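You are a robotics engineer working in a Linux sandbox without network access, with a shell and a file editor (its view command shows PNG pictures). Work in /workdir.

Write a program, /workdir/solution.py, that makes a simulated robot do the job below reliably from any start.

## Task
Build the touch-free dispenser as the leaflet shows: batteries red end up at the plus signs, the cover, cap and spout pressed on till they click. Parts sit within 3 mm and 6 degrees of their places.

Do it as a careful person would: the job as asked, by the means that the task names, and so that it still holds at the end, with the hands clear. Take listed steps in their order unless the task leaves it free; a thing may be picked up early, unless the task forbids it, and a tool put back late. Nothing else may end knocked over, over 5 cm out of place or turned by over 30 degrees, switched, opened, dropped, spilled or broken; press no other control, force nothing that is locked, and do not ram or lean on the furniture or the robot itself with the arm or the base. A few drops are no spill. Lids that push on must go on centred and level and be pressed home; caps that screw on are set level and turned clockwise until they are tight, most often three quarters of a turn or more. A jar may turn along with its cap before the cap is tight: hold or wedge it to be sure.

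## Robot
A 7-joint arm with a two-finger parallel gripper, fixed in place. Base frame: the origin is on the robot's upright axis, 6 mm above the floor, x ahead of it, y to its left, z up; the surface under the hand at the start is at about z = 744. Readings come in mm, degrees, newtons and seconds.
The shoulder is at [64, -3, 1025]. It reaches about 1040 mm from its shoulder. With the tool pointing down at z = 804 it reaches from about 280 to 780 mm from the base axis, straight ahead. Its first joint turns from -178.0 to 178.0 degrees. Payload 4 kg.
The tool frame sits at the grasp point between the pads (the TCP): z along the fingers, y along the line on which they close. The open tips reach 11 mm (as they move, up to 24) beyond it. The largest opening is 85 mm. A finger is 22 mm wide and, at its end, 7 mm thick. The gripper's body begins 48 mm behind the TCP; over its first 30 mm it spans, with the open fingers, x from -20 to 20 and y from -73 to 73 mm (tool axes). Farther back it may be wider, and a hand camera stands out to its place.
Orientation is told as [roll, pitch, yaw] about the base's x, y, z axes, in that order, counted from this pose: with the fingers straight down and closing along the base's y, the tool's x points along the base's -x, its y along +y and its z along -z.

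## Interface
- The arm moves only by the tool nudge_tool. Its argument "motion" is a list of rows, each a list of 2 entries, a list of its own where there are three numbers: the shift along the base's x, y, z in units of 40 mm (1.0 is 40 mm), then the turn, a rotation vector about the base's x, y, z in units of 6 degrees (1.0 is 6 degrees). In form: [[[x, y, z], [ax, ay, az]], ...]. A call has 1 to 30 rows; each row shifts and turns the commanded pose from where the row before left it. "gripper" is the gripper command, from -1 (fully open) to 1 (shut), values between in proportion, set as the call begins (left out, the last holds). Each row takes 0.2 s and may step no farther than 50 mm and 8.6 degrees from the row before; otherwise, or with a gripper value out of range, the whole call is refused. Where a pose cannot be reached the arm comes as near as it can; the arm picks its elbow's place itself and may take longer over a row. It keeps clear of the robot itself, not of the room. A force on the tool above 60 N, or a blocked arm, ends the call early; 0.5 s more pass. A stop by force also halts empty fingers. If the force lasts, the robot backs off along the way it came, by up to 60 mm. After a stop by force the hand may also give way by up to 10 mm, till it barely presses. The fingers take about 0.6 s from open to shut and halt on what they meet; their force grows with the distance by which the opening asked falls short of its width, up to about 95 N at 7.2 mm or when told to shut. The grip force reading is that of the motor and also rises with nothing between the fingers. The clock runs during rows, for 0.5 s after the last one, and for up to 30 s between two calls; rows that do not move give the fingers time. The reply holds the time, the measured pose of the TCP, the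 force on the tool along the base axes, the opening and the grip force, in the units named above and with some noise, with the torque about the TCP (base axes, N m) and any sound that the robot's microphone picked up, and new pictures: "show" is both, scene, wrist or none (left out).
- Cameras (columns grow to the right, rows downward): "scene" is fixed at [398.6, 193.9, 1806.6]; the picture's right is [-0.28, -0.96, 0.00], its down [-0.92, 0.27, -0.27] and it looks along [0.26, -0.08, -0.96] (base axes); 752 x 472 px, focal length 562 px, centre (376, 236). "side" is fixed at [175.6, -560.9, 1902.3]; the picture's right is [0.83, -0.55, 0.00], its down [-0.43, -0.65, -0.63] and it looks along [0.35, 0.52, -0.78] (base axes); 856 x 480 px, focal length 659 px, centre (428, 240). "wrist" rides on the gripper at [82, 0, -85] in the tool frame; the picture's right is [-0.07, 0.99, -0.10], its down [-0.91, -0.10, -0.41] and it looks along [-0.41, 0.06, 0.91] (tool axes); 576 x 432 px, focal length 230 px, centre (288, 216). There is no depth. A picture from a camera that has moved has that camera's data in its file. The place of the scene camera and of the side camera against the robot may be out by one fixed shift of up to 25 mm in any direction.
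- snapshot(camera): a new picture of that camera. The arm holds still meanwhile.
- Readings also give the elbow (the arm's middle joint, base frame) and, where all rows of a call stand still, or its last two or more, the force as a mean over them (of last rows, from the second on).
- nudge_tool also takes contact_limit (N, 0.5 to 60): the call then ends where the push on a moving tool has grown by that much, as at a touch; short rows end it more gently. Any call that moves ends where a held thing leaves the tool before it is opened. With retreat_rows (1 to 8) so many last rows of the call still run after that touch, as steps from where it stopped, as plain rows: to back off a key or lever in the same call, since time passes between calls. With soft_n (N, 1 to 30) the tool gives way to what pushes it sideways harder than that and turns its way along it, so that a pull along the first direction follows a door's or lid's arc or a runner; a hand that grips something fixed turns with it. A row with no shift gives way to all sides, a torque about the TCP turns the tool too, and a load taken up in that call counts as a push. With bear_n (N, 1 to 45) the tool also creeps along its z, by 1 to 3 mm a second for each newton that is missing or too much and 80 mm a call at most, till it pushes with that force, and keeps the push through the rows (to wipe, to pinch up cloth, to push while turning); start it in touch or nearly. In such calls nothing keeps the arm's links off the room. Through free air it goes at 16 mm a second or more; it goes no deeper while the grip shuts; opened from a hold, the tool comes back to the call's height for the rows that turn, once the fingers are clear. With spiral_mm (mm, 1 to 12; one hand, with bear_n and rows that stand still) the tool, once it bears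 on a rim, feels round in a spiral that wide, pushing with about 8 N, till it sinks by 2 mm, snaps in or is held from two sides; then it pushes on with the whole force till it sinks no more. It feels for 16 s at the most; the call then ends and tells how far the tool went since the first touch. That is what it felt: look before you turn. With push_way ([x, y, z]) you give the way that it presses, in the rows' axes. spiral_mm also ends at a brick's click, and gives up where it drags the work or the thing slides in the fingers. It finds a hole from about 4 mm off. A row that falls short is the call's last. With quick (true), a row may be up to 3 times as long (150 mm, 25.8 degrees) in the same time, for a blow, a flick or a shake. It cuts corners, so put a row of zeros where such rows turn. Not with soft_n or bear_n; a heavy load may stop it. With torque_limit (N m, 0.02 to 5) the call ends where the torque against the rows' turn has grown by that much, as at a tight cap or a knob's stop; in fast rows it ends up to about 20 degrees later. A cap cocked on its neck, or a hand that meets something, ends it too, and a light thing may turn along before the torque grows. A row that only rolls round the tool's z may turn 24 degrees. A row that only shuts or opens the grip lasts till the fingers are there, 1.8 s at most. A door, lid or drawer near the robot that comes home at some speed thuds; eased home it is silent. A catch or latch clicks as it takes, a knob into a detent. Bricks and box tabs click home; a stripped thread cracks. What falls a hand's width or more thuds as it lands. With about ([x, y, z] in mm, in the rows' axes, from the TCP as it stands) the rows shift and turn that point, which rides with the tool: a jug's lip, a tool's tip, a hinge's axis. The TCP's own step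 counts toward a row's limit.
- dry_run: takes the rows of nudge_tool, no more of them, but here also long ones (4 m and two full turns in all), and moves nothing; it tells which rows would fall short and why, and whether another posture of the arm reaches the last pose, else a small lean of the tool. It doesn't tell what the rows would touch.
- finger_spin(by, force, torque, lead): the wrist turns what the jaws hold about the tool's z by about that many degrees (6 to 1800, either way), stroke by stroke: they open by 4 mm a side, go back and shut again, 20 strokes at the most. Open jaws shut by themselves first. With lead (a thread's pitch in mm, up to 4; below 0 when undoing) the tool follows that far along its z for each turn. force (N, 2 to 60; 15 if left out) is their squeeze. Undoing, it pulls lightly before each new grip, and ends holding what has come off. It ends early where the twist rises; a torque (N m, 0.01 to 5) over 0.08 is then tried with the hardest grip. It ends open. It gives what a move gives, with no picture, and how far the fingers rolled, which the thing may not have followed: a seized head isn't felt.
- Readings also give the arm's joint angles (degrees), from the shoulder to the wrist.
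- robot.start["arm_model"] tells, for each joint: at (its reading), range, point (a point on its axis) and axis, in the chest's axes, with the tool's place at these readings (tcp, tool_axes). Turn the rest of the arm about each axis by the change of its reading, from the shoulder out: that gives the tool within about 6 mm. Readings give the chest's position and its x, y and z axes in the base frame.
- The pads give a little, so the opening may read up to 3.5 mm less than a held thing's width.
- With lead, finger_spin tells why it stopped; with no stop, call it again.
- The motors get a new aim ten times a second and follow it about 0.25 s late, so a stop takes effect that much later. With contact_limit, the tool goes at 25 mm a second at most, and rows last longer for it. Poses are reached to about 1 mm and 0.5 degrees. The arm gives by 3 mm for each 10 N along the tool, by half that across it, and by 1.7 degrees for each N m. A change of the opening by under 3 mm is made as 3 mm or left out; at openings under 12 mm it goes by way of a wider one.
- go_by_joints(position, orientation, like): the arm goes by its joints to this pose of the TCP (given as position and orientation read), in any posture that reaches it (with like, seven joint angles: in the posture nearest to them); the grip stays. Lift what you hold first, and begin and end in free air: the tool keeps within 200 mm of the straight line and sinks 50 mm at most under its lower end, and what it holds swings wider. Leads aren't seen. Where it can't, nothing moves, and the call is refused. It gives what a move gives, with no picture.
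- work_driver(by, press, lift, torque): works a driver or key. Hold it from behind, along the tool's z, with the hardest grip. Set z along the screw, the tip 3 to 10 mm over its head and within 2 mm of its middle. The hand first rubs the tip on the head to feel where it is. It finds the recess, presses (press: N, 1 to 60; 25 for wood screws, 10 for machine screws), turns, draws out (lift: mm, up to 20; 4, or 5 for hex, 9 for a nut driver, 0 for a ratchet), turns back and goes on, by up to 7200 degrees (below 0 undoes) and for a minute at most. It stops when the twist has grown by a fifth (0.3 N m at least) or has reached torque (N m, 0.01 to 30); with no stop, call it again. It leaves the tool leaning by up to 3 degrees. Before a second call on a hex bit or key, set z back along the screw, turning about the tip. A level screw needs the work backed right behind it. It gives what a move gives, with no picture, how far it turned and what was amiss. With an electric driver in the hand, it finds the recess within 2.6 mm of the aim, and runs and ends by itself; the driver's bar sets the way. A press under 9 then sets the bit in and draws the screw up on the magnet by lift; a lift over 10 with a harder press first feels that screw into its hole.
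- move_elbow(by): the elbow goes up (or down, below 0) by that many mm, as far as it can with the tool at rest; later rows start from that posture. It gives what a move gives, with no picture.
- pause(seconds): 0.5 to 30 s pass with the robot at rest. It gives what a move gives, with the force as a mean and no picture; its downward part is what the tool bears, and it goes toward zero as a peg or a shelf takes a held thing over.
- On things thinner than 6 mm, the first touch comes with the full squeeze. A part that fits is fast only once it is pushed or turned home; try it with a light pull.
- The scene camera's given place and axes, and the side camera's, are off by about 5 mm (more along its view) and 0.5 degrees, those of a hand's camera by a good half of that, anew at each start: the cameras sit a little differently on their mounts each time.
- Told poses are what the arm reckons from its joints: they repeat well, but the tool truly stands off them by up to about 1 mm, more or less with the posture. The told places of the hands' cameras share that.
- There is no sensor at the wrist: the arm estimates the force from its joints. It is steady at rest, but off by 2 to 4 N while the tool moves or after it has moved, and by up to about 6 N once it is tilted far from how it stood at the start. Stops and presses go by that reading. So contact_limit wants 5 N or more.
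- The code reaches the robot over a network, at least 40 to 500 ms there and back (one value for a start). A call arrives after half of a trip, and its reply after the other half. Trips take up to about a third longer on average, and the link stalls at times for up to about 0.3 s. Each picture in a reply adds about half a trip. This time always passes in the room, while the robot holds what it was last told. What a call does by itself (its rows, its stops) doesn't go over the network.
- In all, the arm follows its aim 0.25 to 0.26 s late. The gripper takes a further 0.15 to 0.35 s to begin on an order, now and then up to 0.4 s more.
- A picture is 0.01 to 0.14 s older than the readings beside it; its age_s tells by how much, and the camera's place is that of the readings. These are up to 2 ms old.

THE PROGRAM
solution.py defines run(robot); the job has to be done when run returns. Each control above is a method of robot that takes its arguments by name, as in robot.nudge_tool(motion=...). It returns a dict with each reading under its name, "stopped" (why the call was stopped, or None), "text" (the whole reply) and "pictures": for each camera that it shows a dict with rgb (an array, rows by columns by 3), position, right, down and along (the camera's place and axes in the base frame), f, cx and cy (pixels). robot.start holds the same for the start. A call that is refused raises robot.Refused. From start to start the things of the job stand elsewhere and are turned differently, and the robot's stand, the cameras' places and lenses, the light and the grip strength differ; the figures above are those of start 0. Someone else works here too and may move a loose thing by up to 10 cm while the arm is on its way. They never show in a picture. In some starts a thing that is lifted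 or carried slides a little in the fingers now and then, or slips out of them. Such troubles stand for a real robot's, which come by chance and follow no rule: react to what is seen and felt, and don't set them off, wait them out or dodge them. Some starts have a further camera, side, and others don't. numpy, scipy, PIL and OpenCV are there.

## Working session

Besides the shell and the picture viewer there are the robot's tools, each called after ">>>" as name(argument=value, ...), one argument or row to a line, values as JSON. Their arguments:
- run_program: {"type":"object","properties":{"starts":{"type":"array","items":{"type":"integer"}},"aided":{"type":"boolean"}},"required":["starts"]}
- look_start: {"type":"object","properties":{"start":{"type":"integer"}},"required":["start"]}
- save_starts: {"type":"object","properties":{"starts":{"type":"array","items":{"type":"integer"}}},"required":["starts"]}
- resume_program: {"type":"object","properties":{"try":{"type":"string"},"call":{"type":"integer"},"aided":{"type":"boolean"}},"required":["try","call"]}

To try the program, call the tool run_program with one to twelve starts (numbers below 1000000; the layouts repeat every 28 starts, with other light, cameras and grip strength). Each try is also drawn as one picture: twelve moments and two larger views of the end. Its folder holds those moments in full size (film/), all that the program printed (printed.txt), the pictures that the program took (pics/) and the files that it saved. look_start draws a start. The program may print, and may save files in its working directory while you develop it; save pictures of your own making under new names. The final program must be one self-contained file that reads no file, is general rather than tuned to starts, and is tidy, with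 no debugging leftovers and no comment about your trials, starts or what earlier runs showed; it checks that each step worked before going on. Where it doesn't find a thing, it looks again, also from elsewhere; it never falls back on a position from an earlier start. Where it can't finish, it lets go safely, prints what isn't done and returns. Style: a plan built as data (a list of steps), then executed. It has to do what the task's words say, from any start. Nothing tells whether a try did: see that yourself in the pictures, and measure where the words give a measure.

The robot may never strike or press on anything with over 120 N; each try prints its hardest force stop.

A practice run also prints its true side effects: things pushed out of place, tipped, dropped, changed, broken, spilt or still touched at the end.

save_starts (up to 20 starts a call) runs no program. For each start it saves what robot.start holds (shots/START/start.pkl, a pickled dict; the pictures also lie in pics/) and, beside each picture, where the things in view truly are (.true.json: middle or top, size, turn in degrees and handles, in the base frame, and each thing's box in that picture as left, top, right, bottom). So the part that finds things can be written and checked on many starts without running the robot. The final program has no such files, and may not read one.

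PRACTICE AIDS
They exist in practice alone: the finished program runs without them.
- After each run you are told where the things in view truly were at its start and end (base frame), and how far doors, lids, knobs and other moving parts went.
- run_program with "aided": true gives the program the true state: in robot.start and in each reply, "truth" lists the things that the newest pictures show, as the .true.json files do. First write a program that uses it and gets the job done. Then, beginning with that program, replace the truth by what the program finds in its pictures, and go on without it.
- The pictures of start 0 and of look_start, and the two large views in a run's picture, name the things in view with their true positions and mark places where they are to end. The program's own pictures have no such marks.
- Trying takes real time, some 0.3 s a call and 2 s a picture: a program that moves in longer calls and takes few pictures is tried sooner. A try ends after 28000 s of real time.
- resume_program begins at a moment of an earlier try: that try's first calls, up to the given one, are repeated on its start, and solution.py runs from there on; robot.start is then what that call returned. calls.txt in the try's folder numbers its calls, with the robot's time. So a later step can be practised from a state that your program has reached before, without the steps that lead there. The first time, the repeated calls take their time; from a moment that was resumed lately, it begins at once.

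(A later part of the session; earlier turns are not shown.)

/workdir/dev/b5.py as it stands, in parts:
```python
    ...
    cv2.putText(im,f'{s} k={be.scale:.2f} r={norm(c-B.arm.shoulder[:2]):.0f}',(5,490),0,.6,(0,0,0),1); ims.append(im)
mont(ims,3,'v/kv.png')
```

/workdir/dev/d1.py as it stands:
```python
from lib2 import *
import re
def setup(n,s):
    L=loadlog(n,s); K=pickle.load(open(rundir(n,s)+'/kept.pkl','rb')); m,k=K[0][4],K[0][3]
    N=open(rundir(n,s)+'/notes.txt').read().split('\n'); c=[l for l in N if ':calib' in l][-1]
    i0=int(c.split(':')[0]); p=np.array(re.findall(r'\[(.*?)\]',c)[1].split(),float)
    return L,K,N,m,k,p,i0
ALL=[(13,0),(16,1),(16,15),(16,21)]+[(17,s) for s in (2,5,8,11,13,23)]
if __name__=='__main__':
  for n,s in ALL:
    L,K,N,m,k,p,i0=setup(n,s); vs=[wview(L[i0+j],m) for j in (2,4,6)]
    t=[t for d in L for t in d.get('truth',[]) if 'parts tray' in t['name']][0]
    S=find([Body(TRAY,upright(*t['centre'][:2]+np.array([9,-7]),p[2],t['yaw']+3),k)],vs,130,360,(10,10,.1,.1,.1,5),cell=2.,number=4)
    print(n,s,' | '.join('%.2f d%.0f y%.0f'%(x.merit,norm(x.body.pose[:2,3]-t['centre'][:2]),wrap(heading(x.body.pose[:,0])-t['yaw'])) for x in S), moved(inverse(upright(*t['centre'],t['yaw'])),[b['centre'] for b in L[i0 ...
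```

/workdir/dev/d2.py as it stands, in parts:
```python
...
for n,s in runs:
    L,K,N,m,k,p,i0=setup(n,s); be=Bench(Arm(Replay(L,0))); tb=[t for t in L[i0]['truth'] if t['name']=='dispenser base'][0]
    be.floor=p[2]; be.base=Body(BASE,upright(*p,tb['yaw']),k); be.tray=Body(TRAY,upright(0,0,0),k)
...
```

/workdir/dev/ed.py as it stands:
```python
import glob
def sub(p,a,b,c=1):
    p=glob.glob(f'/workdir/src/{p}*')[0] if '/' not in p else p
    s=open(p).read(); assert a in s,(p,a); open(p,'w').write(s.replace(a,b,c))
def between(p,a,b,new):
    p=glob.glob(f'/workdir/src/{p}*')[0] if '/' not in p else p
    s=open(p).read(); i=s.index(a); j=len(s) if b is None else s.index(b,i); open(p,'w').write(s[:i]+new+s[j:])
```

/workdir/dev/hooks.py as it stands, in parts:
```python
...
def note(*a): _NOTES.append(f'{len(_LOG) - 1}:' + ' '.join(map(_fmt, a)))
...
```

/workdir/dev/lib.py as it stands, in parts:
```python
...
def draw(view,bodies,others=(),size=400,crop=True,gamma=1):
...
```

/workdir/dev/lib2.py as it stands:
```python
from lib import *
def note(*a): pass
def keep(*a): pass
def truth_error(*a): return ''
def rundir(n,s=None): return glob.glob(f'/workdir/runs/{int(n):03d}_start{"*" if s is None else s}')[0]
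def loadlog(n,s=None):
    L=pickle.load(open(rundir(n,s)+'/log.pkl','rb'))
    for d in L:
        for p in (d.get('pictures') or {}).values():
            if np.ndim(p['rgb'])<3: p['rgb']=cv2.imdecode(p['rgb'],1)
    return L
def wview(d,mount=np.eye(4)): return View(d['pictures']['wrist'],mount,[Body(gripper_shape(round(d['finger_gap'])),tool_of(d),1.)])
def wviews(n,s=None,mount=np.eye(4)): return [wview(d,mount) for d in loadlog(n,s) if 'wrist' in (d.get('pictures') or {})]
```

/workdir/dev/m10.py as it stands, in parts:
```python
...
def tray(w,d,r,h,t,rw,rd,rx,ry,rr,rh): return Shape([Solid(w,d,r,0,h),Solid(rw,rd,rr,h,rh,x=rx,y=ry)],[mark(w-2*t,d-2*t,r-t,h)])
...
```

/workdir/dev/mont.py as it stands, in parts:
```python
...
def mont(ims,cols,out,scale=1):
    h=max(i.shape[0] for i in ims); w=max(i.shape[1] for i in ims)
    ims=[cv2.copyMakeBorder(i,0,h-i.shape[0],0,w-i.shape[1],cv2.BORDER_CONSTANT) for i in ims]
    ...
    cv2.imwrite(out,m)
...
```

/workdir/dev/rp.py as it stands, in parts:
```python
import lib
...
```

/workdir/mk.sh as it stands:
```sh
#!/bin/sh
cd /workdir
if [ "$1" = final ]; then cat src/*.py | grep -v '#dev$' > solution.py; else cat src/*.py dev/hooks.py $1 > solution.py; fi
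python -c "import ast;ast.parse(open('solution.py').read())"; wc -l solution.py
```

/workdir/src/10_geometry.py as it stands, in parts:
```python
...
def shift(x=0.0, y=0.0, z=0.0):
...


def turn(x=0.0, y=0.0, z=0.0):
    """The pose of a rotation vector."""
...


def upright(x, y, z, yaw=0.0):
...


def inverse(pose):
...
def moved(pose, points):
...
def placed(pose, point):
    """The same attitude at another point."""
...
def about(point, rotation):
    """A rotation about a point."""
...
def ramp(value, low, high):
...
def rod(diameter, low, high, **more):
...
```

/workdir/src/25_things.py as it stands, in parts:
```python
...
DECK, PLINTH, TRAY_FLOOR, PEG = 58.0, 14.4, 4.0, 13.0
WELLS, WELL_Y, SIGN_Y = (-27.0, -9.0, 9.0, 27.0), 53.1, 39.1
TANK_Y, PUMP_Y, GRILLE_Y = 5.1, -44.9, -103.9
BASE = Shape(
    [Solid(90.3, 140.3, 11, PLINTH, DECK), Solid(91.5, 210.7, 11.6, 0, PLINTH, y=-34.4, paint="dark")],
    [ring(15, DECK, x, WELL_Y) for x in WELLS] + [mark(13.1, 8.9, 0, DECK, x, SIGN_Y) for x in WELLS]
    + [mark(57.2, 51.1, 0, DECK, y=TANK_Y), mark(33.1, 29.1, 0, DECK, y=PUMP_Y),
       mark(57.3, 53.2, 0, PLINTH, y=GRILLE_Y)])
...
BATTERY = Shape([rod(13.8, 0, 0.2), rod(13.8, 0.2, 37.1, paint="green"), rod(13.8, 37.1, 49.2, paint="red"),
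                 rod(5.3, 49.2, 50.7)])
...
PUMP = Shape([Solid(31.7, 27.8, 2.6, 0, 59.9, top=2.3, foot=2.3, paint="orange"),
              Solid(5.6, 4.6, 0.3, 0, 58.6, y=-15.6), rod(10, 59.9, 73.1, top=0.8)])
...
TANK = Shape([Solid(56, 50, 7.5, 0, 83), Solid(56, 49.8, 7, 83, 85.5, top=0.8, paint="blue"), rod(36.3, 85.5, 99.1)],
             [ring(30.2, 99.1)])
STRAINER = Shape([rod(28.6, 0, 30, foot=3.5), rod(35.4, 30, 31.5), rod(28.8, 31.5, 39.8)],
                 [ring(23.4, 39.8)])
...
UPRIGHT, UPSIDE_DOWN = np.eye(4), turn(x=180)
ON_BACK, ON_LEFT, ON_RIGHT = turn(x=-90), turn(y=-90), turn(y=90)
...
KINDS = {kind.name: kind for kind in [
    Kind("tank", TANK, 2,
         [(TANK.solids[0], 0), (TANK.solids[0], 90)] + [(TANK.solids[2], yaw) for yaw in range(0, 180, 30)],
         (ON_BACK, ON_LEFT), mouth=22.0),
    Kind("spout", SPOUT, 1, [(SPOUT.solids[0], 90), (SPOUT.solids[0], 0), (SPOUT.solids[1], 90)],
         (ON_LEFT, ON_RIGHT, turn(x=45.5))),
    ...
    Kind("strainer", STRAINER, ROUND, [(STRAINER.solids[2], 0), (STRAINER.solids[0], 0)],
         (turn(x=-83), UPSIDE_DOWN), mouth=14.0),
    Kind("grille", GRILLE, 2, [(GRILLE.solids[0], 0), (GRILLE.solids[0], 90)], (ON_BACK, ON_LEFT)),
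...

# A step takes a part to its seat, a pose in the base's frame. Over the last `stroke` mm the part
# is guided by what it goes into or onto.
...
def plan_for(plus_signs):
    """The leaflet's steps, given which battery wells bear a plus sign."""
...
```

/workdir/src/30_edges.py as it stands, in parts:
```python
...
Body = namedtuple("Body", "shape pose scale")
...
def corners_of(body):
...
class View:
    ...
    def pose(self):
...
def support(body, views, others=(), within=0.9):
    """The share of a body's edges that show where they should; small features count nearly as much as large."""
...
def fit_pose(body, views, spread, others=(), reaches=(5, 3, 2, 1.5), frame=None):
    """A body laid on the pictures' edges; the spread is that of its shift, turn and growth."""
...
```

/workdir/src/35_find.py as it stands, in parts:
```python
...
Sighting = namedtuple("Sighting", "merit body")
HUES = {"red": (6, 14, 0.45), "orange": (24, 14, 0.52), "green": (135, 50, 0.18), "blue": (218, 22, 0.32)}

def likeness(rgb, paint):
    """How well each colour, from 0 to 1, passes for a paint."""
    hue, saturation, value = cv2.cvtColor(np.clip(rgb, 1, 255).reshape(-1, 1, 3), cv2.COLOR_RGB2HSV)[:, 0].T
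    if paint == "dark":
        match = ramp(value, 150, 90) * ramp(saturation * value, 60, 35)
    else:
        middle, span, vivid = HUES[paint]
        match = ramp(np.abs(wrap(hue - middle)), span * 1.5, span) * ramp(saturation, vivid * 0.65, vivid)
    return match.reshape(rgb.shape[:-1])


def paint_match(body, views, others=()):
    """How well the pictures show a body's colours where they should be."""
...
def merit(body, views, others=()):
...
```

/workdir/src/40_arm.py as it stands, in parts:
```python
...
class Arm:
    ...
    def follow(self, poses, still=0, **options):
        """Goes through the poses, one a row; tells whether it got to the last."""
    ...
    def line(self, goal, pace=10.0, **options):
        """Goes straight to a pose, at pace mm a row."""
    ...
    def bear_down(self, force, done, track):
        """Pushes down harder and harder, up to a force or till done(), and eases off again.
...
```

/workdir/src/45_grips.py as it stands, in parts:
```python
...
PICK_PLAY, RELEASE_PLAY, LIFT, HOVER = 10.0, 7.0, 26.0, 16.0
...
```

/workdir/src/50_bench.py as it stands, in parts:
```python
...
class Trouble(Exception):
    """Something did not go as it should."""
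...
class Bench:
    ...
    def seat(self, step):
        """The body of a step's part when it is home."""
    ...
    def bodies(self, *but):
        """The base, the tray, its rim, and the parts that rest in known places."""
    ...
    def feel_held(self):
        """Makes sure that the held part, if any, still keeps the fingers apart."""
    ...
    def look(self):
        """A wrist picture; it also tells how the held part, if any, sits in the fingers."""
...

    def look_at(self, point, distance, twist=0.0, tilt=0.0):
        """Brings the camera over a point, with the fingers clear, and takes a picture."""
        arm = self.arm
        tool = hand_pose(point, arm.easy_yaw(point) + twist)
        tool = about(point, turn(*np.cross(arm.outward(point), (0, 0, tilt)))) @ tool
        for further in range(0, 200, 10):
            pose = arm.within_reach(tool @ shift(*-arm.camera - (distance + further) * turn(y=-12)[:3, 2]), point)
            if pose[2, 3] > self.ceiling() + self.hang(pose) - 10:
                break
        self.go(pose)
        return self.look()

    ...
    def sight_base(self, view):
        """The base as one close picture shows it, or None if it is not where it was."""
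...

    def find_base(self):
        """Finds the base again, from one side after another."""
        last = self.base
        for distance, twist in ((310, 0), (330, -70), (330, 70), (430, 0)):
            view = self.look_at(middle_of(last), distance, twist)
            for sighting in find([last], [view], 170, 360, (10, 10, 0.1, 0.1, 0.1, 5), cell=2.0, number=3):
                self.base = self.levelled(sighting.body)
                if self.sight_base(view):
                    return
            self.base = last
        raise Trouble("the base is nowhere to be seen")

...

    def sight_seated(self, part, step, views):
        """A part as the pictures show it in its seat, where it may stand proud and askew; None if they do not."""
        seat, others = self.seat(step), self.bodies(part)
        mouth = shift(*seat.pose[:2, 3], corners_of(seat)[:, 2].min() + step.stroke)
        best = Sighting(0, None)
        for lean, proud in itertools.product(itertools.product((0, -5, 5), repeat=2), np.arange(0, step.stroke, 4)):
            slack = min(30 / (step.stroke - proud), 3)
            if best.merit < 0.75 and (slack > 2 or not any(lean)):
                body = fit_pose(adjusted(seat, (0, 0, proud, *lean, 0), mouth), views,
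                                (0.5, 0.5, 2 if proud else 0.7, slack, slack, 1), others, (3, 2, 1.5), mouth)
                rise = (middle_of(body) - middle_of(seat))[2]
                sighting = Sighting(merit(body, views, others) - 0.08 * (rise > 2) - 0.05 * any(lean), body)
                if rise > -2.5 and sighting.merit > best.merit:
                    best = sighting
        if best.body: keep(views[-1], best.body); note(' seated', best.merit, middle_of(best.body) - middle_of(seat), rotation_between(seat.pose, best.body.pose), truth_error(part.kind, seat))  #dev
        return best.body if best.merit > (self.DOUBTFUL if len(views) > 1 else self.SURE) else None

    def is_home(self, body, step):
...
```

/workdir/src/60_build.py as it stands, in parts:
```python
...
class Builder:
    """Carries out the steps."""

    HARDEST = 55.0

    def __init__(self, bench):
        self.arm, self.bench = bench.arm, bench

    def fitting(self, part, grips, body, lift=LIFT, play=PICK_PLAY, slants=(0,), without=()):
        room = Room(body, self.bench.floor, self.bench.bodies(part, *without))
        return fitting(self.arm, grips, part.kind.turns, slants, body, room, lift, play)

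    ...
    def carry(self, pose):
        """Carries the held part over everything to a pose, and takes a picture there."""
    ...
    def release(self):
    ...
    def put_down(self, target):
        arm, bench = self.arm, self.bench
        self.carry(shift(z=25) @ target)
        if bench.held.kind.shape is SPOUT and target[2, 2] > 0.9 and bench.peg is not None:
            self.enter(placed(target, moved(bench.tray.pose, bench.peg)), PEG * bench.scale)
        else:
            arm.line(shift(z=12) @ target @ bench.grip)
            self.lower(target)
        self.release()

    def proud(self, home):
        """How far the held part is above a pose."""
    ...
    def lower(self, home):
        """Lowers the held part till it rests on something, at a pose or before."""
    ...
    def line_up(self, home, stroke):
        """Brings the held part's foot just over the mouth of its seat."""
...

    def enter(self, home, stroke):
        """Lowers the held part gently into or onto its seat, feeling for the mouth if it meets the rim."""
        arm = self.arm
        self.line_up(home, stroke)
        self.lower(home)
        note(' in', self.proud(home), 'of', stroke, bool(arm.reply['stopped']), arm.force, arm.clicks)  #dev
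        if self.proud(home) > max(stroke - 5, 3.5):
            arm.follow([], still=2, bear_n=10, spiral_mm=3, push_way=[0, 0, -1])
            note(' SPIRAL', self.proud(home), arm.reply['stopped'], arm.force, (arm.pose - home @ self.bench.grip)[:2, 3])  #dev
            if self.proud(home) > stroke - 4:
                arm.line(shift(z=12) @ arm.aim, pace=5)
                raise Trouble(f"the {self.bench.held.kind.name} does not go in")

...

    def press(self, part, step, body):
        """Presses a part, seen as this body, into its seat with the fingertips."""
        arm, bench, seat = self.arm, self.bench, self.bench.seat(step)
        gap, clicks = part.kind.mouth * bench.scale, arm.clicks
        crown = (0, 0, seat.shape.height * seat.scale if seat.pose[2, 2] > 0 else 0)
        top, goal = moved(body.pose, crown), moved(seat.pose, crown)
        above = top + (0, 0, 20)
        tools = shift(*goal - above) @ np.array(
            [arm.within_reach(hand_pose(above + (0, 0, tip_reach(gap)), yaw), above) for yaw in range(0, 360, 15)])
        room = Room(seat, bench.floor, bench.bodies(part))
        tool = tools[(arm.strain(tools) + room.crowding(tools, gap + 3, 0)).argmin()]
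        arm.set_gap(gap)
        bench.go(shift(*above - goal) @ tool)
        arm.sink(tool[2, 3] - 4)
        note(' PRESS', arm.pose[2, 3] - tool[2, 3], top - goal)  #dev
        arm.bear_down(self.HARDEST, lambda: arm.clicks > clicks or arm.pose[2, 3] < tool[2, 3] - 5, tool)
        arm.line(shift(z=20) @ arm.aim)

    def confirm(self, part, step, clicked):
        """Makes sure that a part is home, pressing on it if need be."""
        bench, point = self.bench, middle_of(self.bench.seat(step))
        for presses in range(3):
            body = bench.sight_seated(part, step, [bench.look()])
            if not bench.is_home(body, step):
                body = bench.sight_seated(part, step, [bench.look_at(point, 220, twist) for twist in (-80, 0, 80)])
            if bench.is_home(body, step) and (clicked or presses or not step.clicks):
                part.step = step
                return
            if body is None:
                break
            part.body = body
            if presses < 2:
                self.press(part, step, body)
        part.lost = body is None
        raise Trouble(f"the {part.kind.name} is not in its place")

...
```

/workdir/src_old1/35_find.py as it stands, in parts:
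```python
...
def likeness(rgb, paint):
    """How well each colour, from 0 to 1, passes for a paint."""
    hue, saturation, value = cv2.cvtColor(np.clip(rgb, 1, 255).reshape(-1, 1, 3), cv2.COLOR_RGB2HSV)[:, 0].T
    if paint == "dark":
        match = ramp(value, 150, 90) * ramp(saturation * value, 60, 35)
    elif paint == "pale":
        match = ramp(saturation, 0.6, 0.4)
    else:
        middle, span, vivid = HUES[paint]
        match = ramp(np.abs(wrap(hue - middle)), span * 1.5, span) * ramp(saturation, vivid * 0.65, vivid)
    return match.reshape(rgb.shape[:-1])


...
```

```bash
cd /workdir && export OMP_NUM_THREADS=1 PYTHONPATH=$PYTHONPATH:dev; python - <<'E'
from rp import *
from d1 import setup
ims=[]
for n,s,i,j,up in ((16,8,58,1,0),(16,8,86,2,1),(16,15,38,0,1),(16,5,57,1,0),(16,13,77,2,1),(17,8,70,1,0),(17,13,167,2,1),(17,13,198,3,0)):
    L,K,N,m,k,p,i0=setup(n,s); tb=[t for t in L[i0]['truth'] if t['name']=='dispenser base'][0]
    base=fit_pose(Body(BASE,upright(*p,tb['yaw']),k),[wview(L[i0],m)],(1,1,.1,.1,.1,1)); st=plan_for([up]*4)[j]
    b=Body(BATTERY,base.pose@placed(st.seat,st.seat[:3,3]*k),k); v=wview(L[i],m); b=fit_pose(b,[v],(.5,.5,.7,.8,.8,1),[base],(3,2,1.5))
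    im=draw(v,[b],[base],size=300); cv2.putText(im,f'{s}:{i} {support(b,[v],[base]):.2f} {paint_match(b,[v],[base]):.2f}',(5,20),0,.6,(255,0,0),2); ims.append(im)
mont(ims,4,'v/kv.png')
E
```

```text
(no output)
```

View /workdir/v/kv.png

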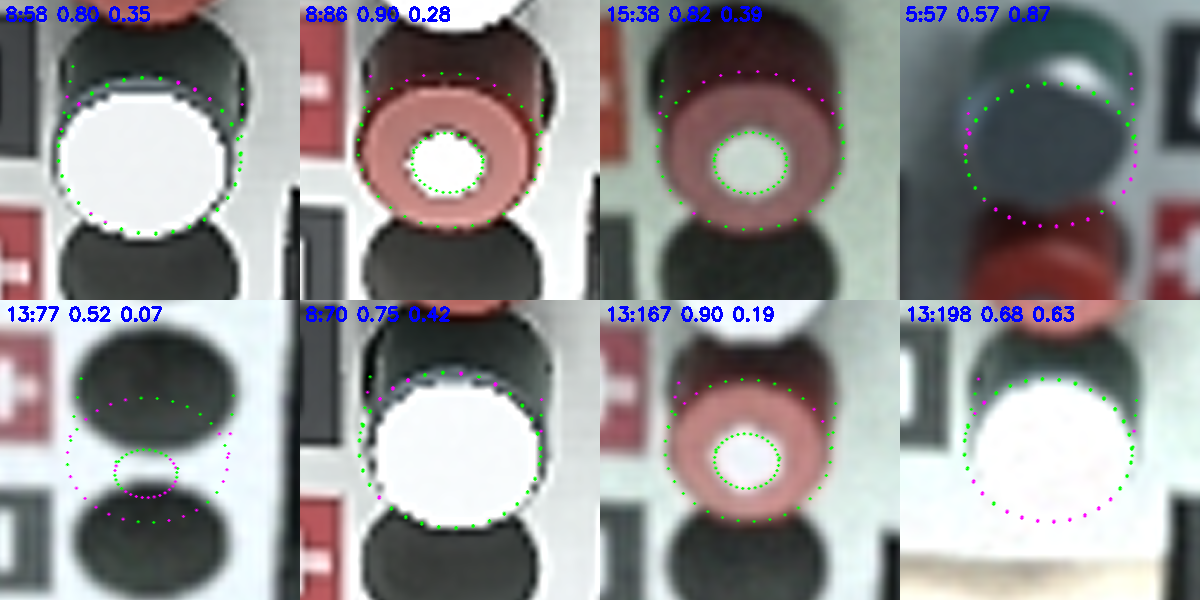

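```bash
cd /workdir && export OMP_NUM_THREADS=1 PYTHONPATH=$PYTHONPATH:dev; python - <<'E'
from ed import *
sub('35','"red": (6, 14, 0.45)','"red": (4, 16, 0.38)')
sub('35','"green": (135, 50, 0.18)','"green": (135, 50, 0.15)')
sub('35','''    else:
        middle, span''','''    elif paint == "pale":
        match = ramp(saturation, 0.45, 0.3)
    else:
        middle, span''')
sub('25','rod(35.4, 30, 31.5), rod(28.8, 31.5, 39.8)]','rod(35.4, 30, 31.5), rod(28.8, 31.5, 39.8, paint="pale")]')
sub('25','UPSIDE_DOWN), mouth=14.0)','UPSIDE_DOWN), mouth=21.0)')
sub('25','(ON_BACK, ON_LEFT), mouth=22.0)','(ON_BACK, ON_LEFT), mouth=28.0)')
between('25','# A step takes',None,'''# A step takes a part to its seat, a pose in the base's frame. Over the last `stroke` mm the part is
# guided by its host, the shape that it goes into or onto; the last `tight` mm take a firm push.
Step = namedtuple("Step", "name kind seat host stroke tight clicks", defaults=(0, False))


def plan_for(plus_signs):
    """The leaflet's steps, given which battery wells bear a plus sign."""
    red_down = about(BATTERY.middle, UPSIDE_DOWN)
    return [
        *(Step(f"battery {number}", KINDS["battery"], shift(x, WELL_Y, 18) @ (UPRIGHT if plus else red_down), BASE, 40)
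          for number, (x, plus) in enumerate(zip(WELLS, plus_signs), 1)),
        Step("cover", KINDS["cover"], shift(0, WELL_Y, DECK), BASE, 11, tight=2, clicks=True),
        Step("pump", KINDS["pump"], shift(0, PUMP_Y, 22), BASE, 36, tight=29.5),
        Step("grille", KINDS["grille"], shift(0, GRILLE_Y, 7), BASE, 7.5),
        Step("tank", KINDS["tank"], shift(0, TANK_Y, 34), BASE, 24),
        Step("strainer", KINDS["strainer"], shift(0, TANK_Y, 102.8), TANK, 30),
        Step("cap", KINDS["cap"], shift(0, TANK_Y, 119.5), TANK, 16, tight=2, clicks=True),
        Step("spout", KINDS["spout"], shift(0, PUMP_Y, 82), PUMP, 13, tight=2, clicks=True)]
''')
sub('50','''twist=0.0, tilt=0.0):
        """Brings the camera over a point, with the fingers clear, and takes a picture."""''','''twist=0.0, tilt=0.0, slant=12.0):
        """Takes a picture of a point, seen at a slant to the fingers, which stay clear of everything."""''')
sub('50','turn(y=-12)','turn(y=-slant)')
sub('50','''    def find_base(self):''','''    def sight_host(self, step, view):
        """How far the fitted part that a step's part goes onto stands aside in the play of its own seat."""
        for part in self.parts:
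            if part.kind.shape is step.host:
                seat, others = self.seat(part.step), self.bodies(part)
                body = fit_pose(seat, [view], (0.7, 0.7, 0.3, 0.2, 0.2, 1), others, (3, 2, 1.5))
                top = (0, 0, seat.shape.height)
                note(' host', support(body, [view], others), moved(body.pose, top) - moved(seat.pose, top))  #dev
                if support(body, [view], others) > self.DOUBTFUL:
                    return (moved(body.pose, top) - moved(seat.pose, top))[:2]
        return None

    def find_base(self):''')
sub('50','''    def sight_seated(self, part, step, views):
        """A part as the pictures show it in its seat, where it may stand proud and askew; None if they do not."""''','''    def sight_seated(self, part, step, views, felt):
        """A part as the pictures show it in its seat, where it may stand proud and askew; None if they do not.

        Less evidence will do for its being home if it was felt to go home.
        """''')
sub('50','''sighting = Sighting(merit(body, views, others) - 0.08 * (rise > 2) - 0.05 * any(lean), body)''','''credit = 0.2 * felt if rise < 2 else -0.08 - 0.05 * any(lean)
                sighting = Sighting(merit(body, views, others) + credit, body)''')
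sub('50','best.merit > (self.DOUBTFUL if len(views) > 1 else self.SURE)','best.merit > self.SURE - 0.1 * (len(views) > 1)')
sub('60','self.enter(placed(target, moved(bench.tray.pose, bench.peg)), PEG * bench.scale)','self.enter(placed(target, moved(bench.tray.pose, bench.peg)), PEG, 0)')
between('60','    def enter(','    def press(','''    def enter(self, home, stroke, tight):
        """Lowers the held part gently as far as it should go freely, feeling round for the way if it catches."""
        arm, bench = self.arm, self.bench
        stroke, free = stroke * bench.scale, tight * bench.scale + 3
        self.line_up(home, stroke)
        self.lower(home)
        note(' in', self.proud(home), 'of', stroke, bool(arm.reply['stopped']), arm.force, arm.clicks)  #dev
        before = np.inf
        while free < self.proud(home) < before - 2:
            before = self.proud(home)
            arm.follow([], still=2, bear_n=10, spiral_mm=3, push_way=[0, 0, -1])
            note(' SPIRAL', self.proud(home), arm.reply['stopped'], arm.force, (arm.pose - home @ self.bench.grip)[:2, 3])  #dev
            bench.feel_held()
        if self.proud(home) > max(free, stroke / 2):
            arm.line(shift(z=stroke + 8 - min(self.proud(home), stroke)) @ arm.aim, pace=5)
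            raise Trouble(f"the {bench.held.kind.name} does not go in")

    def insert(self, step, target):
        """Takes the held part into its seat and lets go of it; tells whether it was felt or heard to go home."""
        arm, bench = self.arm, self.bench
        seat, clicks = inverse(bench.base.pose) @ target, arm.clicks
        view = self.carry(shift(z=step.stroke + HOVER) @ target)
        base = bench.sight_base(view)
        if base is None:
            bench.find_base()
            raise Trouble("the base is not where it was")
        aside = bench.sight_host(step, view)
        home = base.pose @ seat if aside is None else shift(*aside) @ bench.base.pose @ seat
        self.enter(home, step.stroke, step.tight)
        felt = abs(self.proud(home)) < 3
        if step.tight:
            force, goal = min(0.7 * arm.reply["gripper_force"], self.HARDEST), -4 if step.clicks else 0.5
            arm.bear_down(force, lambda: arm.clicks > clicks or self.proud(home) < goal, home @ bench.grip)
            bench.feel_held()
        self.release()
        return arm.clicks > clicks if step.clicks else felt

''')
sub('60','''        arm.bear_down(self.HARDEST, lambda: arm.clicks > clicks or arm.pose[2, 3] < tool[2, 3] - 5, tool)''','''        arm.bear_down(self.HARDEST if step.tight else self.FIRM,
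                      lambda: arm.clicks > clicks or arm.pose[2, 3] < tool[2, 3] - 5, tool)''')
sub('60','    HARDEST = 55.0','    FIRM, HARDEST = 30.0, 52.0')
between('60','    def confirm(','            if body is None:','''    def confirm(self, part, step, felt):
        """Makes sure that a part is home, pressing on it if need be."""
        bench, seat = self.bench, self.bench.seat(step)
        top = np.r_[seat.pose[:2, 3], corners_of(seat)[:, 2].max()]
        for presses in range(3):
            body = bench.sight_seated(part, step, [bench.look()], felt)
            if not bench.is_home(body, step):
                views = [bench.look_at(top, 190, twist, slant=25) for twist in (-80, 0, 80)]
                body = bench.sight_seated(part, step, views, felt)
            if bench.is_home(body, step) and (felt or presses or not step.clicks):
                part.step = step
                return
''')
E
./mk.sh; python dev/rp.py 17 5 13 | grep -v "('"
```

```text
1607 solution.py
[]
[]
```

>>> run_program(
  starts=[5,13,23,11,7,16],
  aided=true,
)

```text
start 5: the program ran to its end; ended at 777 s after 358 calls; force stops 0; side effects: none; picture: runs/018_start5/film.png
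truly, at the start (base frame, mm): dispenser base middle [670.0, 39.0, 769.0], turned -17.0 degrees; battery middle [574.0, 384.0, 769.0], turned -24.0 degrees; battery middle [571.0, 351.0, 769.0], turned 125.0 degrees; battery middle [567.0, 318.0, 769.0], turned 92.0 degrees; battery middle [564.0, 285.0, 769.0], turned -105.0 degrees; drip grille middle [717.0, 285.0, 753.0], turned -108.0 degrees; pump cartridge middle [613.0, 282.0, 780.0], turned 168.0 degrees; soap tank middle [705.0, 357.0, 793.0], turned 179.0 degrees; tank strainer middle [541.0, 250.0, 764.0], turned 146.0 degrees; battery cover middle [610.0, 350.0, 752.0], turned 84.0 degrees; tank cap middle [605.0, 218.0, 758.0], turned -147.0 degrees; dispenser spout middle [702.0, 214.0, 778.0], turned -96.0 degrees; bottle cap middle [589.0, -275.0, 822.0], turned -77.0 degrees; medium travel bottle middle [589.0, -275.0, 784.0], turned -77.0 degrees; jar lid middle [583.0, -154.0, 770.0], turned -48.0 degrees; bottle cap middle [694.0, -273.0, 822.0], turned -70.0 degrees
truly, at the end (base frame, mm): dispenser base middle [670.0, 39.0, 769.0], turned -17.0 degrees; battery middle [686.0, 123.0, 783.0], turned -41.0 degrees; battery middle [720.0, 113.0, 783.0], turned 108.0 degrees; battery middle [704.0, 118.0, 783.0], turned 136.0 degrees; battery middle [670.0, 128.0, 783.0], turned -121.0 degrees; drip grille middle [651.0, -26.0, 755.0], turned 163.0 degrees; pump cartridge middle [667.0, 28.0, 798.0], turned -17.0 degrees; soap tank middle [682.0, 76.0, 822.0], turned 163.0 degrees; tank strainer middle [682.0, 76.0, 860.0], turned 140.0 degrees; battery cover middle [695.0, 120.0, 804.0], turned 163.0 degrees; tank cap middle [682.0, 76.0, 869.0], turned 76.0 degrees; dispenser spout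 middle [660.0, 3.0, 854.0], turned -16.0 degrees; jar lid middle [583.0, -154.0, 770.0], turned -48.0 degrees; travel jar middle [583.0, -154.0, 757.0], turned -48.0 degrees; dispenser parts tray middle [648.0, 298.0, 754.0], turned -96.0 degrees
truly, parts that move: white spray button slides from 0 (shut) to 5 (open) mm: -0 at the start, -0 to -0 on the way, -0 at the end; blue spray button slides from 0 (shut) to 5 (open) mm: -0 at the start, -0 to -0 on the way, -0 at the end
cap: the cap does not go in
cap: the cap does not go in
cap: the cap does not go in
cap: the cap does not go in
The dispenser is built.

start 13: the program ran to its end; ended at 662 s after 301 calls; force stops 0; side effects: none; picture: runs/018_start13/film.png
truly, at the start (base frame, mm): dispenser base middle [593.0, 25.0, 785.0], turned -103.0 degrees; battery middle [551.0, 355.0, 786.0], turned 20.0 degrees; battery middle [578.0, 304.0, 786.0], turned 55.0 degrees; battery middle [552.0, 295.0, 786.0], turned -176.0 degrees; battery middle [519.0, 278.0, 786.0], turned -87.0 degrees; drip grille middle [672.0, 222.0, 770.0], turned -48.0 degrees; pump cartridge middle [598.0, 228.0, 797.0], turned 65.0 degrees; soap tank middle [720.0, 285.0, 809.0], turned 128.0 degrees; tank strainer middle [505.0, 208.0, 780.0], turned -144.0 degrees; battery cover middle [624.0, 316.0, 768.0], turned -79.0 degrees; tank cap middle [573.0, 187.0, 774.0], turned -55.0 degrees; dispenser spout middle [657.0, 161.0, 794.0], turned -110.0 degrees; dispenser parts tray middle [625.0, 255.0, 770.0], turned -110.0 degrees
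truly, at the end (base frame, mm): dispenser base middle [593.0, 24.0, 785.0], turned -103.0 degrees; battery middle [678.0, 14.0, 799.0], turned 97.0 degrees; battery middle [670.0, -19.0, 799.0], turned 131.0 degrees; battery middle [681.0, 31.0, 799.0], turned -83.0 degrees; battery middle [674.0, -3.0, 799.0], turned 51.0 degrees; drip grille middle [528.0, 39.0, 771.0], turned -103.0 degrees; pump cartridge middle [582.0, 27.0, 814.0], turned -103.0 degrees; soap tank middle [630.0, 16.0, 838.0], turned 77.0 degrees; tank strainer middle [631.0, 16.0, 876.0], turned -7.0 degrees; battery cover middle [675.0, 6.0, 821.0], turned -103.0 degrees; tank cap middle [630.0, 16.0, 886.0], turned -81.0 degrees; dispenser spout middle [556.0, 34.0, 871.0], turned -104.0 degrees; dispenser parts tray middle [625.0, 257.0, 770.0], turned -110.0 degrees
truly, parts that move: white spray button slides from 0 (shut) to 5 (open) mm: -0 at the start, -0 to -0 on the way, -0 at the end; blue spray button slides from 0 (shut) to 5 (open) mm: -0 at the start, -0 to -0 on the way, -0 at the end
The dispenser is built.

start 23: the program ran to its end; ended at 853 s after 359 calls; force stops 0; side effects: none; picture: runs/018_start23/film.png
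truly, at the start (base frame, mm): dispenser base middle [690.0, -203.0, 777.0], turned 70.0 degrees; battery middle [667.0, 165.0, 777.0], turned 1.0 degrees; battery middle [664.0, 131.0, 777.0], turned -124.0 degrees; battery middle [662.0, 96.0, 777.0], turned 38.0 degrees; battery middle [659.0, 61.0, 777.0], turned 20.0 degrees; drip grille middle [813.0, 53.0, 760.0], turned -58.0 degrees; pump cartridge middle [715.0, 70.0, 789.0], turned -54.0 degrees; soap tank middle [836.0, 147.0, 802.0], turned 62.0 degrees; tank strainer middle [657.0, 20.0, 772.0], turned -39.0 degrees; battery cover middle [731.0, 149.0, 759.0], turned -166.0 degrees; tank cap middle [707.0, -11.0, 765.0], turned 159.0 degrees; dispenser spout middle [807.0, -10.0, 786.0], turned -94.0 degrees; white spray button middle [747.0, 265.0, 857.0], slid to -0.0 (shut 0.0, open 5.0); spray top middle [747.0, 265.0, 800.0], turned 10.0 degrees; slim spray bottle middle [747.0, 265.0, 793.0], turned 10.0 degrees
truly, at the end (base frame, mm): dispenser base middle [690.0, -203.0, 777.0], turned 70.0 degrees; battery middle [616.0, -146.0, 792.0], turned 70.0 degrees; battery middle [603.0, -181.0, 792.0], turned -54.0 degrees; battery middle [597.0, -197.0, 792.0], turned 17.0 degrees; battery middle [608.0, -162.0, 792.0], turned -2.0 degrees; drip grille middle [757.0, -228.0, 762.0], turned 70.0 degrees; pump cartridge middle [701.0, -207.0, 807.0], turned 70.0 degrees; soap tank middle [652.0, -189.0, 833.0], turned 70.0 degrees; tank strainer middle [653.0, -189.0, 873.0], turned -60.0 degrees; battery cover middle [606.0, -172.0, 814.0], turned 69.0 degrees; tank cap middle [652.0, -189.0, 883.0], turned -10.0 degrees; dispenser spout middle [727.0, -217.0, 867.0], turned 70.0 degrees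; dispenser parts tray middle [746.0, 78.0, 761.0], turned -94.0 degrees; white spray button middle [747.0, 265.0, 857.0], slid to -0.0 (shut 0.0, open 5.0)
truly, parts that move: white spray button slides from 0 (shut) to 5 (open) mm: -0 at the start, -0 to -0 on the way, -0 at the end; blue spray button slides from 0 (shut) to 5 (open) mm: -0 at the start, -0 to -0 on the way, -0 at the end
spout: the spout is not where it was
The dispenser is built.

start 11: the program ran to its end; ended at 625 s after 318 calls; force stops 0; side effects: none; picture: runs/018_start11/film.png
truly, at the start (base frame, mm): dispenser base middle [535.0, 59.0, 781.0], turned -51.0 degrees; battery middle [553.0, 427.0, 781.0], turned -174.0 degrees; battery middle [554.0, 396.0, 781.0], turned -49.0 degrees; battery middle [555.0, 364.0, 781.0], turned -23.0 degrees; battery middle [557.0, 332.0, 781.0], turned 7.0 degrees; drip grille middle [710.0, 348.0, 765.0], turned -63.0 degrees; pump cartridge middle [629.0, 322.0, 791.0], turned 75.0 degrees; soap tank middle [681.0, 407.0, 803.0], turned -143.0 degrees; tank strainer middle [543.0, 296.0, 776.0], turned -109.0 degrees; battery cover middle [593.0, 389.0, 764.0], turned 89.0 degrees; tank cap middle [614.0, 276.0, 770.0], turned 102.0 degrees; dispenser spout middle [698.0, 284.0, 789.0], turned -88.0 degrees; bottle cap middle [620.0, -257.0, 835.0], turned -28.0 degrees; jar lid middle [596.0, -134.0, 783.0], turned 47.0 degrees; travel jar middle [596.0, -134.0, 770.0], turned 47.0 degrees; medium travel bottle middle [620.0, -257.0, 797.0], turned -28.0 degrees
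truly, at the end (base frame, mm): dispenser base middle [535.0, 59.0, 781.0], turned -51.0 degrees; battery middle [594.0, 117.0, 794.0], turned 135.0 degrees; battery middle [614.0, 90.0, 794.0], turned -101.0 degrees; battery middle [604.0, 104.0, 794.0], turned -14.0 degrees; battery middle [583.0, 130.0, 794.0], turned -14.0 degrees; drip grille middle [484.0, 19.0, 767.0], turned 129.0 degrees; pump cartridge middle [527.0, 52.0, 808.0], turned -50.0 degrees; soap tank middle [564.0, 83.0, 831.0], turned 129.0 degrees; tank strainer middle [564.0, 82.0, 868.0], turned -130.0 degrees; battery cover middle [599.0, 110.0, 814.0], turned 130.0 degrees; tank cap middle [564.0, 83.0, 877.0], turned -39.0 degrees; dispenser spout middle [508.0, 36.0, 863.0], turned -51.0 degrees; dispenser parts tray middle [635.0, 356.0, 766.0], turned -88.0 degrees
truly, parts that move: white spray button slides from 0 (shut) to 5 (open) mm: -0 at the start, -0 to -0 on the way, -0 at the end; blue spray button slides from 0 (shut) to 5 (open) mm: -0 at the start, -0 to -0 on the way, -0 at the end; soap pump slides from 0 (shut) to 11 (open) mm: -0 at the start, -0 to -0 on the way, -0 at the end
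The dispenser is built.

start 7: the program ran to its end; ended at 627 s after 289 calls; force stops 0; side effects: none; picture: runs/018_start7/film.png
truly, at the start (base frame, mm): dispenser base middle [627.0, 144.0, 772.0], turned -27.0 degrees; battery middle [478.0, 467.0, 773.0], turned -166.0 degrees; battery middle [487.0, 433.0, 773.0], turned -23.0 degrees; battery middle [496.0, 399.0, 773.0], turned -106.0 degrees; battery middle [482.0, 364.0, 773.0], turned 164.0 degrees; drip grille middle [667.0, 410.0, 755.0], turned -149.0 degrees; pump cartridge middle [572.0, 381.0, 784.0], turned 121.0 degrees; soap tank middle [638.0, 509.0, 798.0], turned 117.0 degrees; tank strainer middle [518.0, 329.0, 767.0], turned -95.0 degrees; battery cover middle [560.0, 443.0, 754.0], turned -23.0 degrees; tank cap middle [573.0, 310.0, 760.0], turned -167.0 degrees; dispenser spout middle [670.0, 348.0, 782.0], turned -75.0 degrees; dispenser parts tray middle [584.0, 410.0, 756.0], turned -75.0 degrees
truly, at the end (base frame, mm): dispenser base middle [627.0, 144.0, 772.0], turned -27.0 degrees; battery middle [660.0, 229.0, 787.0], turned 167.0 degrees; battery middle [694.0, 212.0, 787.0], turned -50.0 degrees; battery middle [644.0, 237.0, 787.0], turned -132.0 degrees; battery middle [677.0, 221.0, 787.0], turned -177.0 degrees; drip grille middle [595.0, 81.0, 757.0], turned 153.0 degrees; pump cartridge middle [622.0, 133.0, 803.0], turned -27.0 degrees; soap tank middle [647.0, 181.0, 829.0], turned 153.0 degrees; tank strainer middle [647.0, 182.0, 869.0], turned -107.0 degrees; battery cover middle [669.0, 225.0, 810.0], turned 153.0 degrees; tank cap middle [647.0, 181.0, 880.0], turned 152.0 degrees; dispenser spout middle [610.0, 108.0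, 864.0], turned -27.0 degrees; dispenser parts tray middle [584.0, 410.0, 756.0], turned -75.0 degrees
truly, parts that move: white spray button slides from 0 (shut) to 5 (open) mm: -0 at the start, -0 to -0 on the way, -0 at the end; blue spray button slides from 0 (shut) to 5 (open) mm: -0 at the start, -0 to -0 on the way, -0 at the end
cover: the cover is not where it was
The dispenser is built.

start 16: the program ran to its end; ended at 669 s after 295 calls; force stops 0; side effects: none; picture: runs/018_start16/film.png
truly, at the start (base frame, mm): dispenser base middle [613.0, 144.0, 774.0], turned 69.0 degrees; battery middle [545.0, 459.0, 774.0], turned 152.0 degrees; battery middle [550.0, 425.0, 774.0], turned -24.0 degrees; battery middle [556.0, 391.0, 774.0], turned 76.0 degrees; battery middle [561.0, 357.0, 774.0], turned 47.0 degrees; drip grille middle [711.0, 397.0, 757.0], turned -160.0 degrees; pump cartridge middle [626.0, 371.0, 785.0], turned -173.0 degrees; soap tank middle [694.0, 475.0, 798.0], turned -118.0 degrees; tank strainer middle [552.0, 300.0, 768.0], turned -130.0 degrees; battery cover middle [616.0, 426.0, 756.0], turned -147.0 degrees; tank cap middle [624.0, 315.0, 762.0], turned 72.0 degrees; dispenser spout middle [718.0, 322.0, 783.0], turned -81.0 degrees; jar lid middle [607.0, -22.0, 774.0], turned 25.0 degrees; bottle cap middle [622.0, -153.0, 826.0], turned -137.0 degrees; travel jar middle [607.0, -22.0, 760.0], turned 25.0 degrees; bottle cap middle [704.0, -142.0, 826.0], turned -63.0 degrees
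truly, at the end (base frame, mm): dispenser base middle [612.0, 144.0, 774.0], turned 69.0 degrees; battery middle [540.0, 201.0, 788.0], turned -138.0 degrees; battery middle [526.0, 168.0, 788.0], turned 47.0 degrees; battery middle [520.0, 150.0, 788.0], turned 54.0 degrees; battery middle [533.0, 184.0, 788.0], turned -179.0 degrees; drip grille middle [676.0, 118.0, 759.0], turned 69.0 degrees; pump cartridge middle [623.0, 139.0, 803.0], turned 69.0 degrees; soap tank middle [575.0, 158.0, 828.0], turned -111.0 degrees; tank strainer middle [575.0, 157.0, 868.0], turned -150.0 degrees; battery cover middle [529.0, 176.0, 810.0], turned -110.0 degrees; tank cap middle [575.0, 158.0, 878.0], turned 36.0 degrees; dispenser spout middle [648.0, 130.0, 862.0], turned 70.0 degrees; dispenser parts tray middle [642.0, 392.0, 758.0], turned -81.0 degrees
truly, parts that move: white spray button slides from 0 (shut) to 5 (open) mm: -0 at the start, -0 to -0 on the way, -0 at the end; blue spray button slides from 0 (shut) to 5 (open) mm: -0 at the start, -0 to -0 on the way, -0 at the end
The dispenser is built.
```

```bash
cd /workdir && export OMP_NUM_THREADS=1 PYTHONPATH=$PYTHONPATH:dev && ls src dev runs | head -100 && wc -l src/*.py && cat dev/sm.py && cat dev/hooks.py
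```

```text
dev:
a1.py
a10.py
a11.py
a12.py
a13.py
a2.py
a3.py
a4.py
a5.py
a6.py
a7.py
a8.py
a9.py
b1.py
b2.py
b3.py
b5.py
base.py
c1.py
c10.py
c11.py
c12.py
c13.py
c2.py
c3.py
c4.py
c5.py
c6.py
c7.py
c8.py
c9.py
d1.py
d2.py
d3.py
d4.py
d5.py
e1.py
ed.py
hooks.py
kv.py
lib.py
lib2.py
m1.py
m10.py
m2.py
m3.py
m4.py
m5.py
m6.py
m7.py
m8.py
m9.py
mont.py
rp.py
sm.py
st.py
survey.py
util.py

runs:
003_start0
004_start0
005_start0
006_start0
007_start0
009_start0
010_start0
011_start1
011_start12
011_start14
011_start2
011_start3
011_start4
011_start5
011_start8
012_start0
013_start0
013_start1
013_start13
013_start15
014_start1
015_start15
016_start1
016_start13
016_start15
016_start2
016_start21
016_start23
016_start5
016_start8
017_start11
017_start13
017_start2
017_start23
017_start5
017_start8
018_start11
018_start13
018_start16
  199 src/10_geometry.py
   31 src/20_shapes.py
   90 src/25_things.py
  170 src/30_edges.py
  138 src/35_find.py
  194 src/40_arm.py
  126 src/45_grips.py
  296 src/50_bench.py
  321 src/60_build.py
 1565 total
import sys,glob,re
n=int(sys.argv[1])
for d in sorted(glob.glob(f'/workdir/runs/{n:03d}_start*'),key=lambda d:int(d.split('start')[1])):
    s=d.split('start')[1]
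    if sys.argv[2:] and s not in sys.argv[2:]: continue
    try: L=open(d+'/notes.txt').read().split('\n')
    except OSError: print(s,'no notes'); continue
    val=lambda k,j:[float(l.split()[j]) for l in L if re.match(r'\d+: ?'+k+' ',l)] or [9]
    print(f"--{s}: min seek {min(val('seek',2))} look {min(val('look',2))} held {min(val('held',2))} seated {min(val('seated',2))} snaps {sum('snap' in l for l in L)} calls {L[-2].split(':')[0]}", open(d+'/printed.txt').read().strip().split('\n')[-1][:80])
    cur=''
    for l in L:
        if ':==' in l: cur=l.split()[1][:4]
        if re.search('TROUBLE|SLID|SPIRAL|PRESS|LOW|Error|>>',l) and 'heard=snap' not in l and 'has slid' not in l and 'to be found' not in l and 'cannot be gr' not in l: print('   ',cur,l[:150])


import pickle as _pickle, time as _time, traceback as _tb
_LOG, _KEPT, _NOTES, _TRUTH = [], [], [], []
def _fmt(x):
    if isinstance(x, (float, np.floating)): return f'{x:.2f}'
    if isinstance(x, (np.ndarray, list, tuple)): return '[' + ' '.join(_fmt(v) for v in x) + ']'
    return str(x)
def note(*a): _NOTES.append(f'{len(_LOG) - 1}:' + ' '.join(map(_fmt, a)))
def keep(view, body):
    _KEPT.append((len(_LOG) - 1, [n for n, k in KINDS.items() if k.shape is body.shape], body.pose, body.scale, view.mount))
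def truth_error(kind, body):
    if body is None: return ''
    T = [t for t in _TRUTH if {'pump cartridge': 'pump'}.get(t['name'], t['name'].split()[-1]) == kind.name and 'bottle' not in t['name']]
    if not T: return ''
    t = min(T, key=lambda t: norm(t['centre'] - middle_of(body)))
    return 'T' + str((t['centre'] - middle_of(body)).round(1).tolist()).replace(' ', '') + (f" y{wrap(t['yaw'] - heading(body.pose[:, 0]), 360 / kind.turns):.0f}" if kind.turns < ROUND else '') + f" t{t['tilt']}"
def true_floor(): return [t['foot_top_z'][0] for t in _TRUTH if t['name'] == 'dispenser base']
class _Spy:
    def __init__(self, robot): self._r = robot; self.start = robot.start; self.Refused = robot.Refused; _LOG.append(self._slim(robot.start))
    def _slim(self, r):
        r = dict(r)
        r['pictures'] = {c: {**p, 'rgb': cv2.imencode('.png', np.asarray(p['rgb']))[1]} for c, p in (r.get('pictures') or {}).items()}
        return r
    def __getattr__(self, name):
        f = getattr(self._r, name)
        def call(**k):
            r = f(**k); _LOG.append({**self._slim(r), 'call': (name, k)})
            if r.get('truth'): _TRUTH[:] = r['truth']
            extra = [l for l in r['text'].split('\n') if l.split(':')[0] not in r and l.strip() and 'png' not in l]
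            for key in r:
                if 'sound' in key or 'heard' in key: extra.append(f'{key}={r[key]}')
            if extra: note('   >>', ' | '.join(extra)[:200])
            return r
        return call
_run = run
def run(robot):
    try: _run(_Spy(robot))
    except Exception: note(_tb.format_exc()); print(_tb.format_exc()[-500:])
    finally:
        note('cpu', _time.process_time())
        open('notes.txt', 'w').write('\n'.join(_NOTES) + '\n'); _pickle.dump(_LOG, open('log.pkl', 'wb')); _pickle.dump(_KEPT, open('kept.pkl', 'wb'))
```

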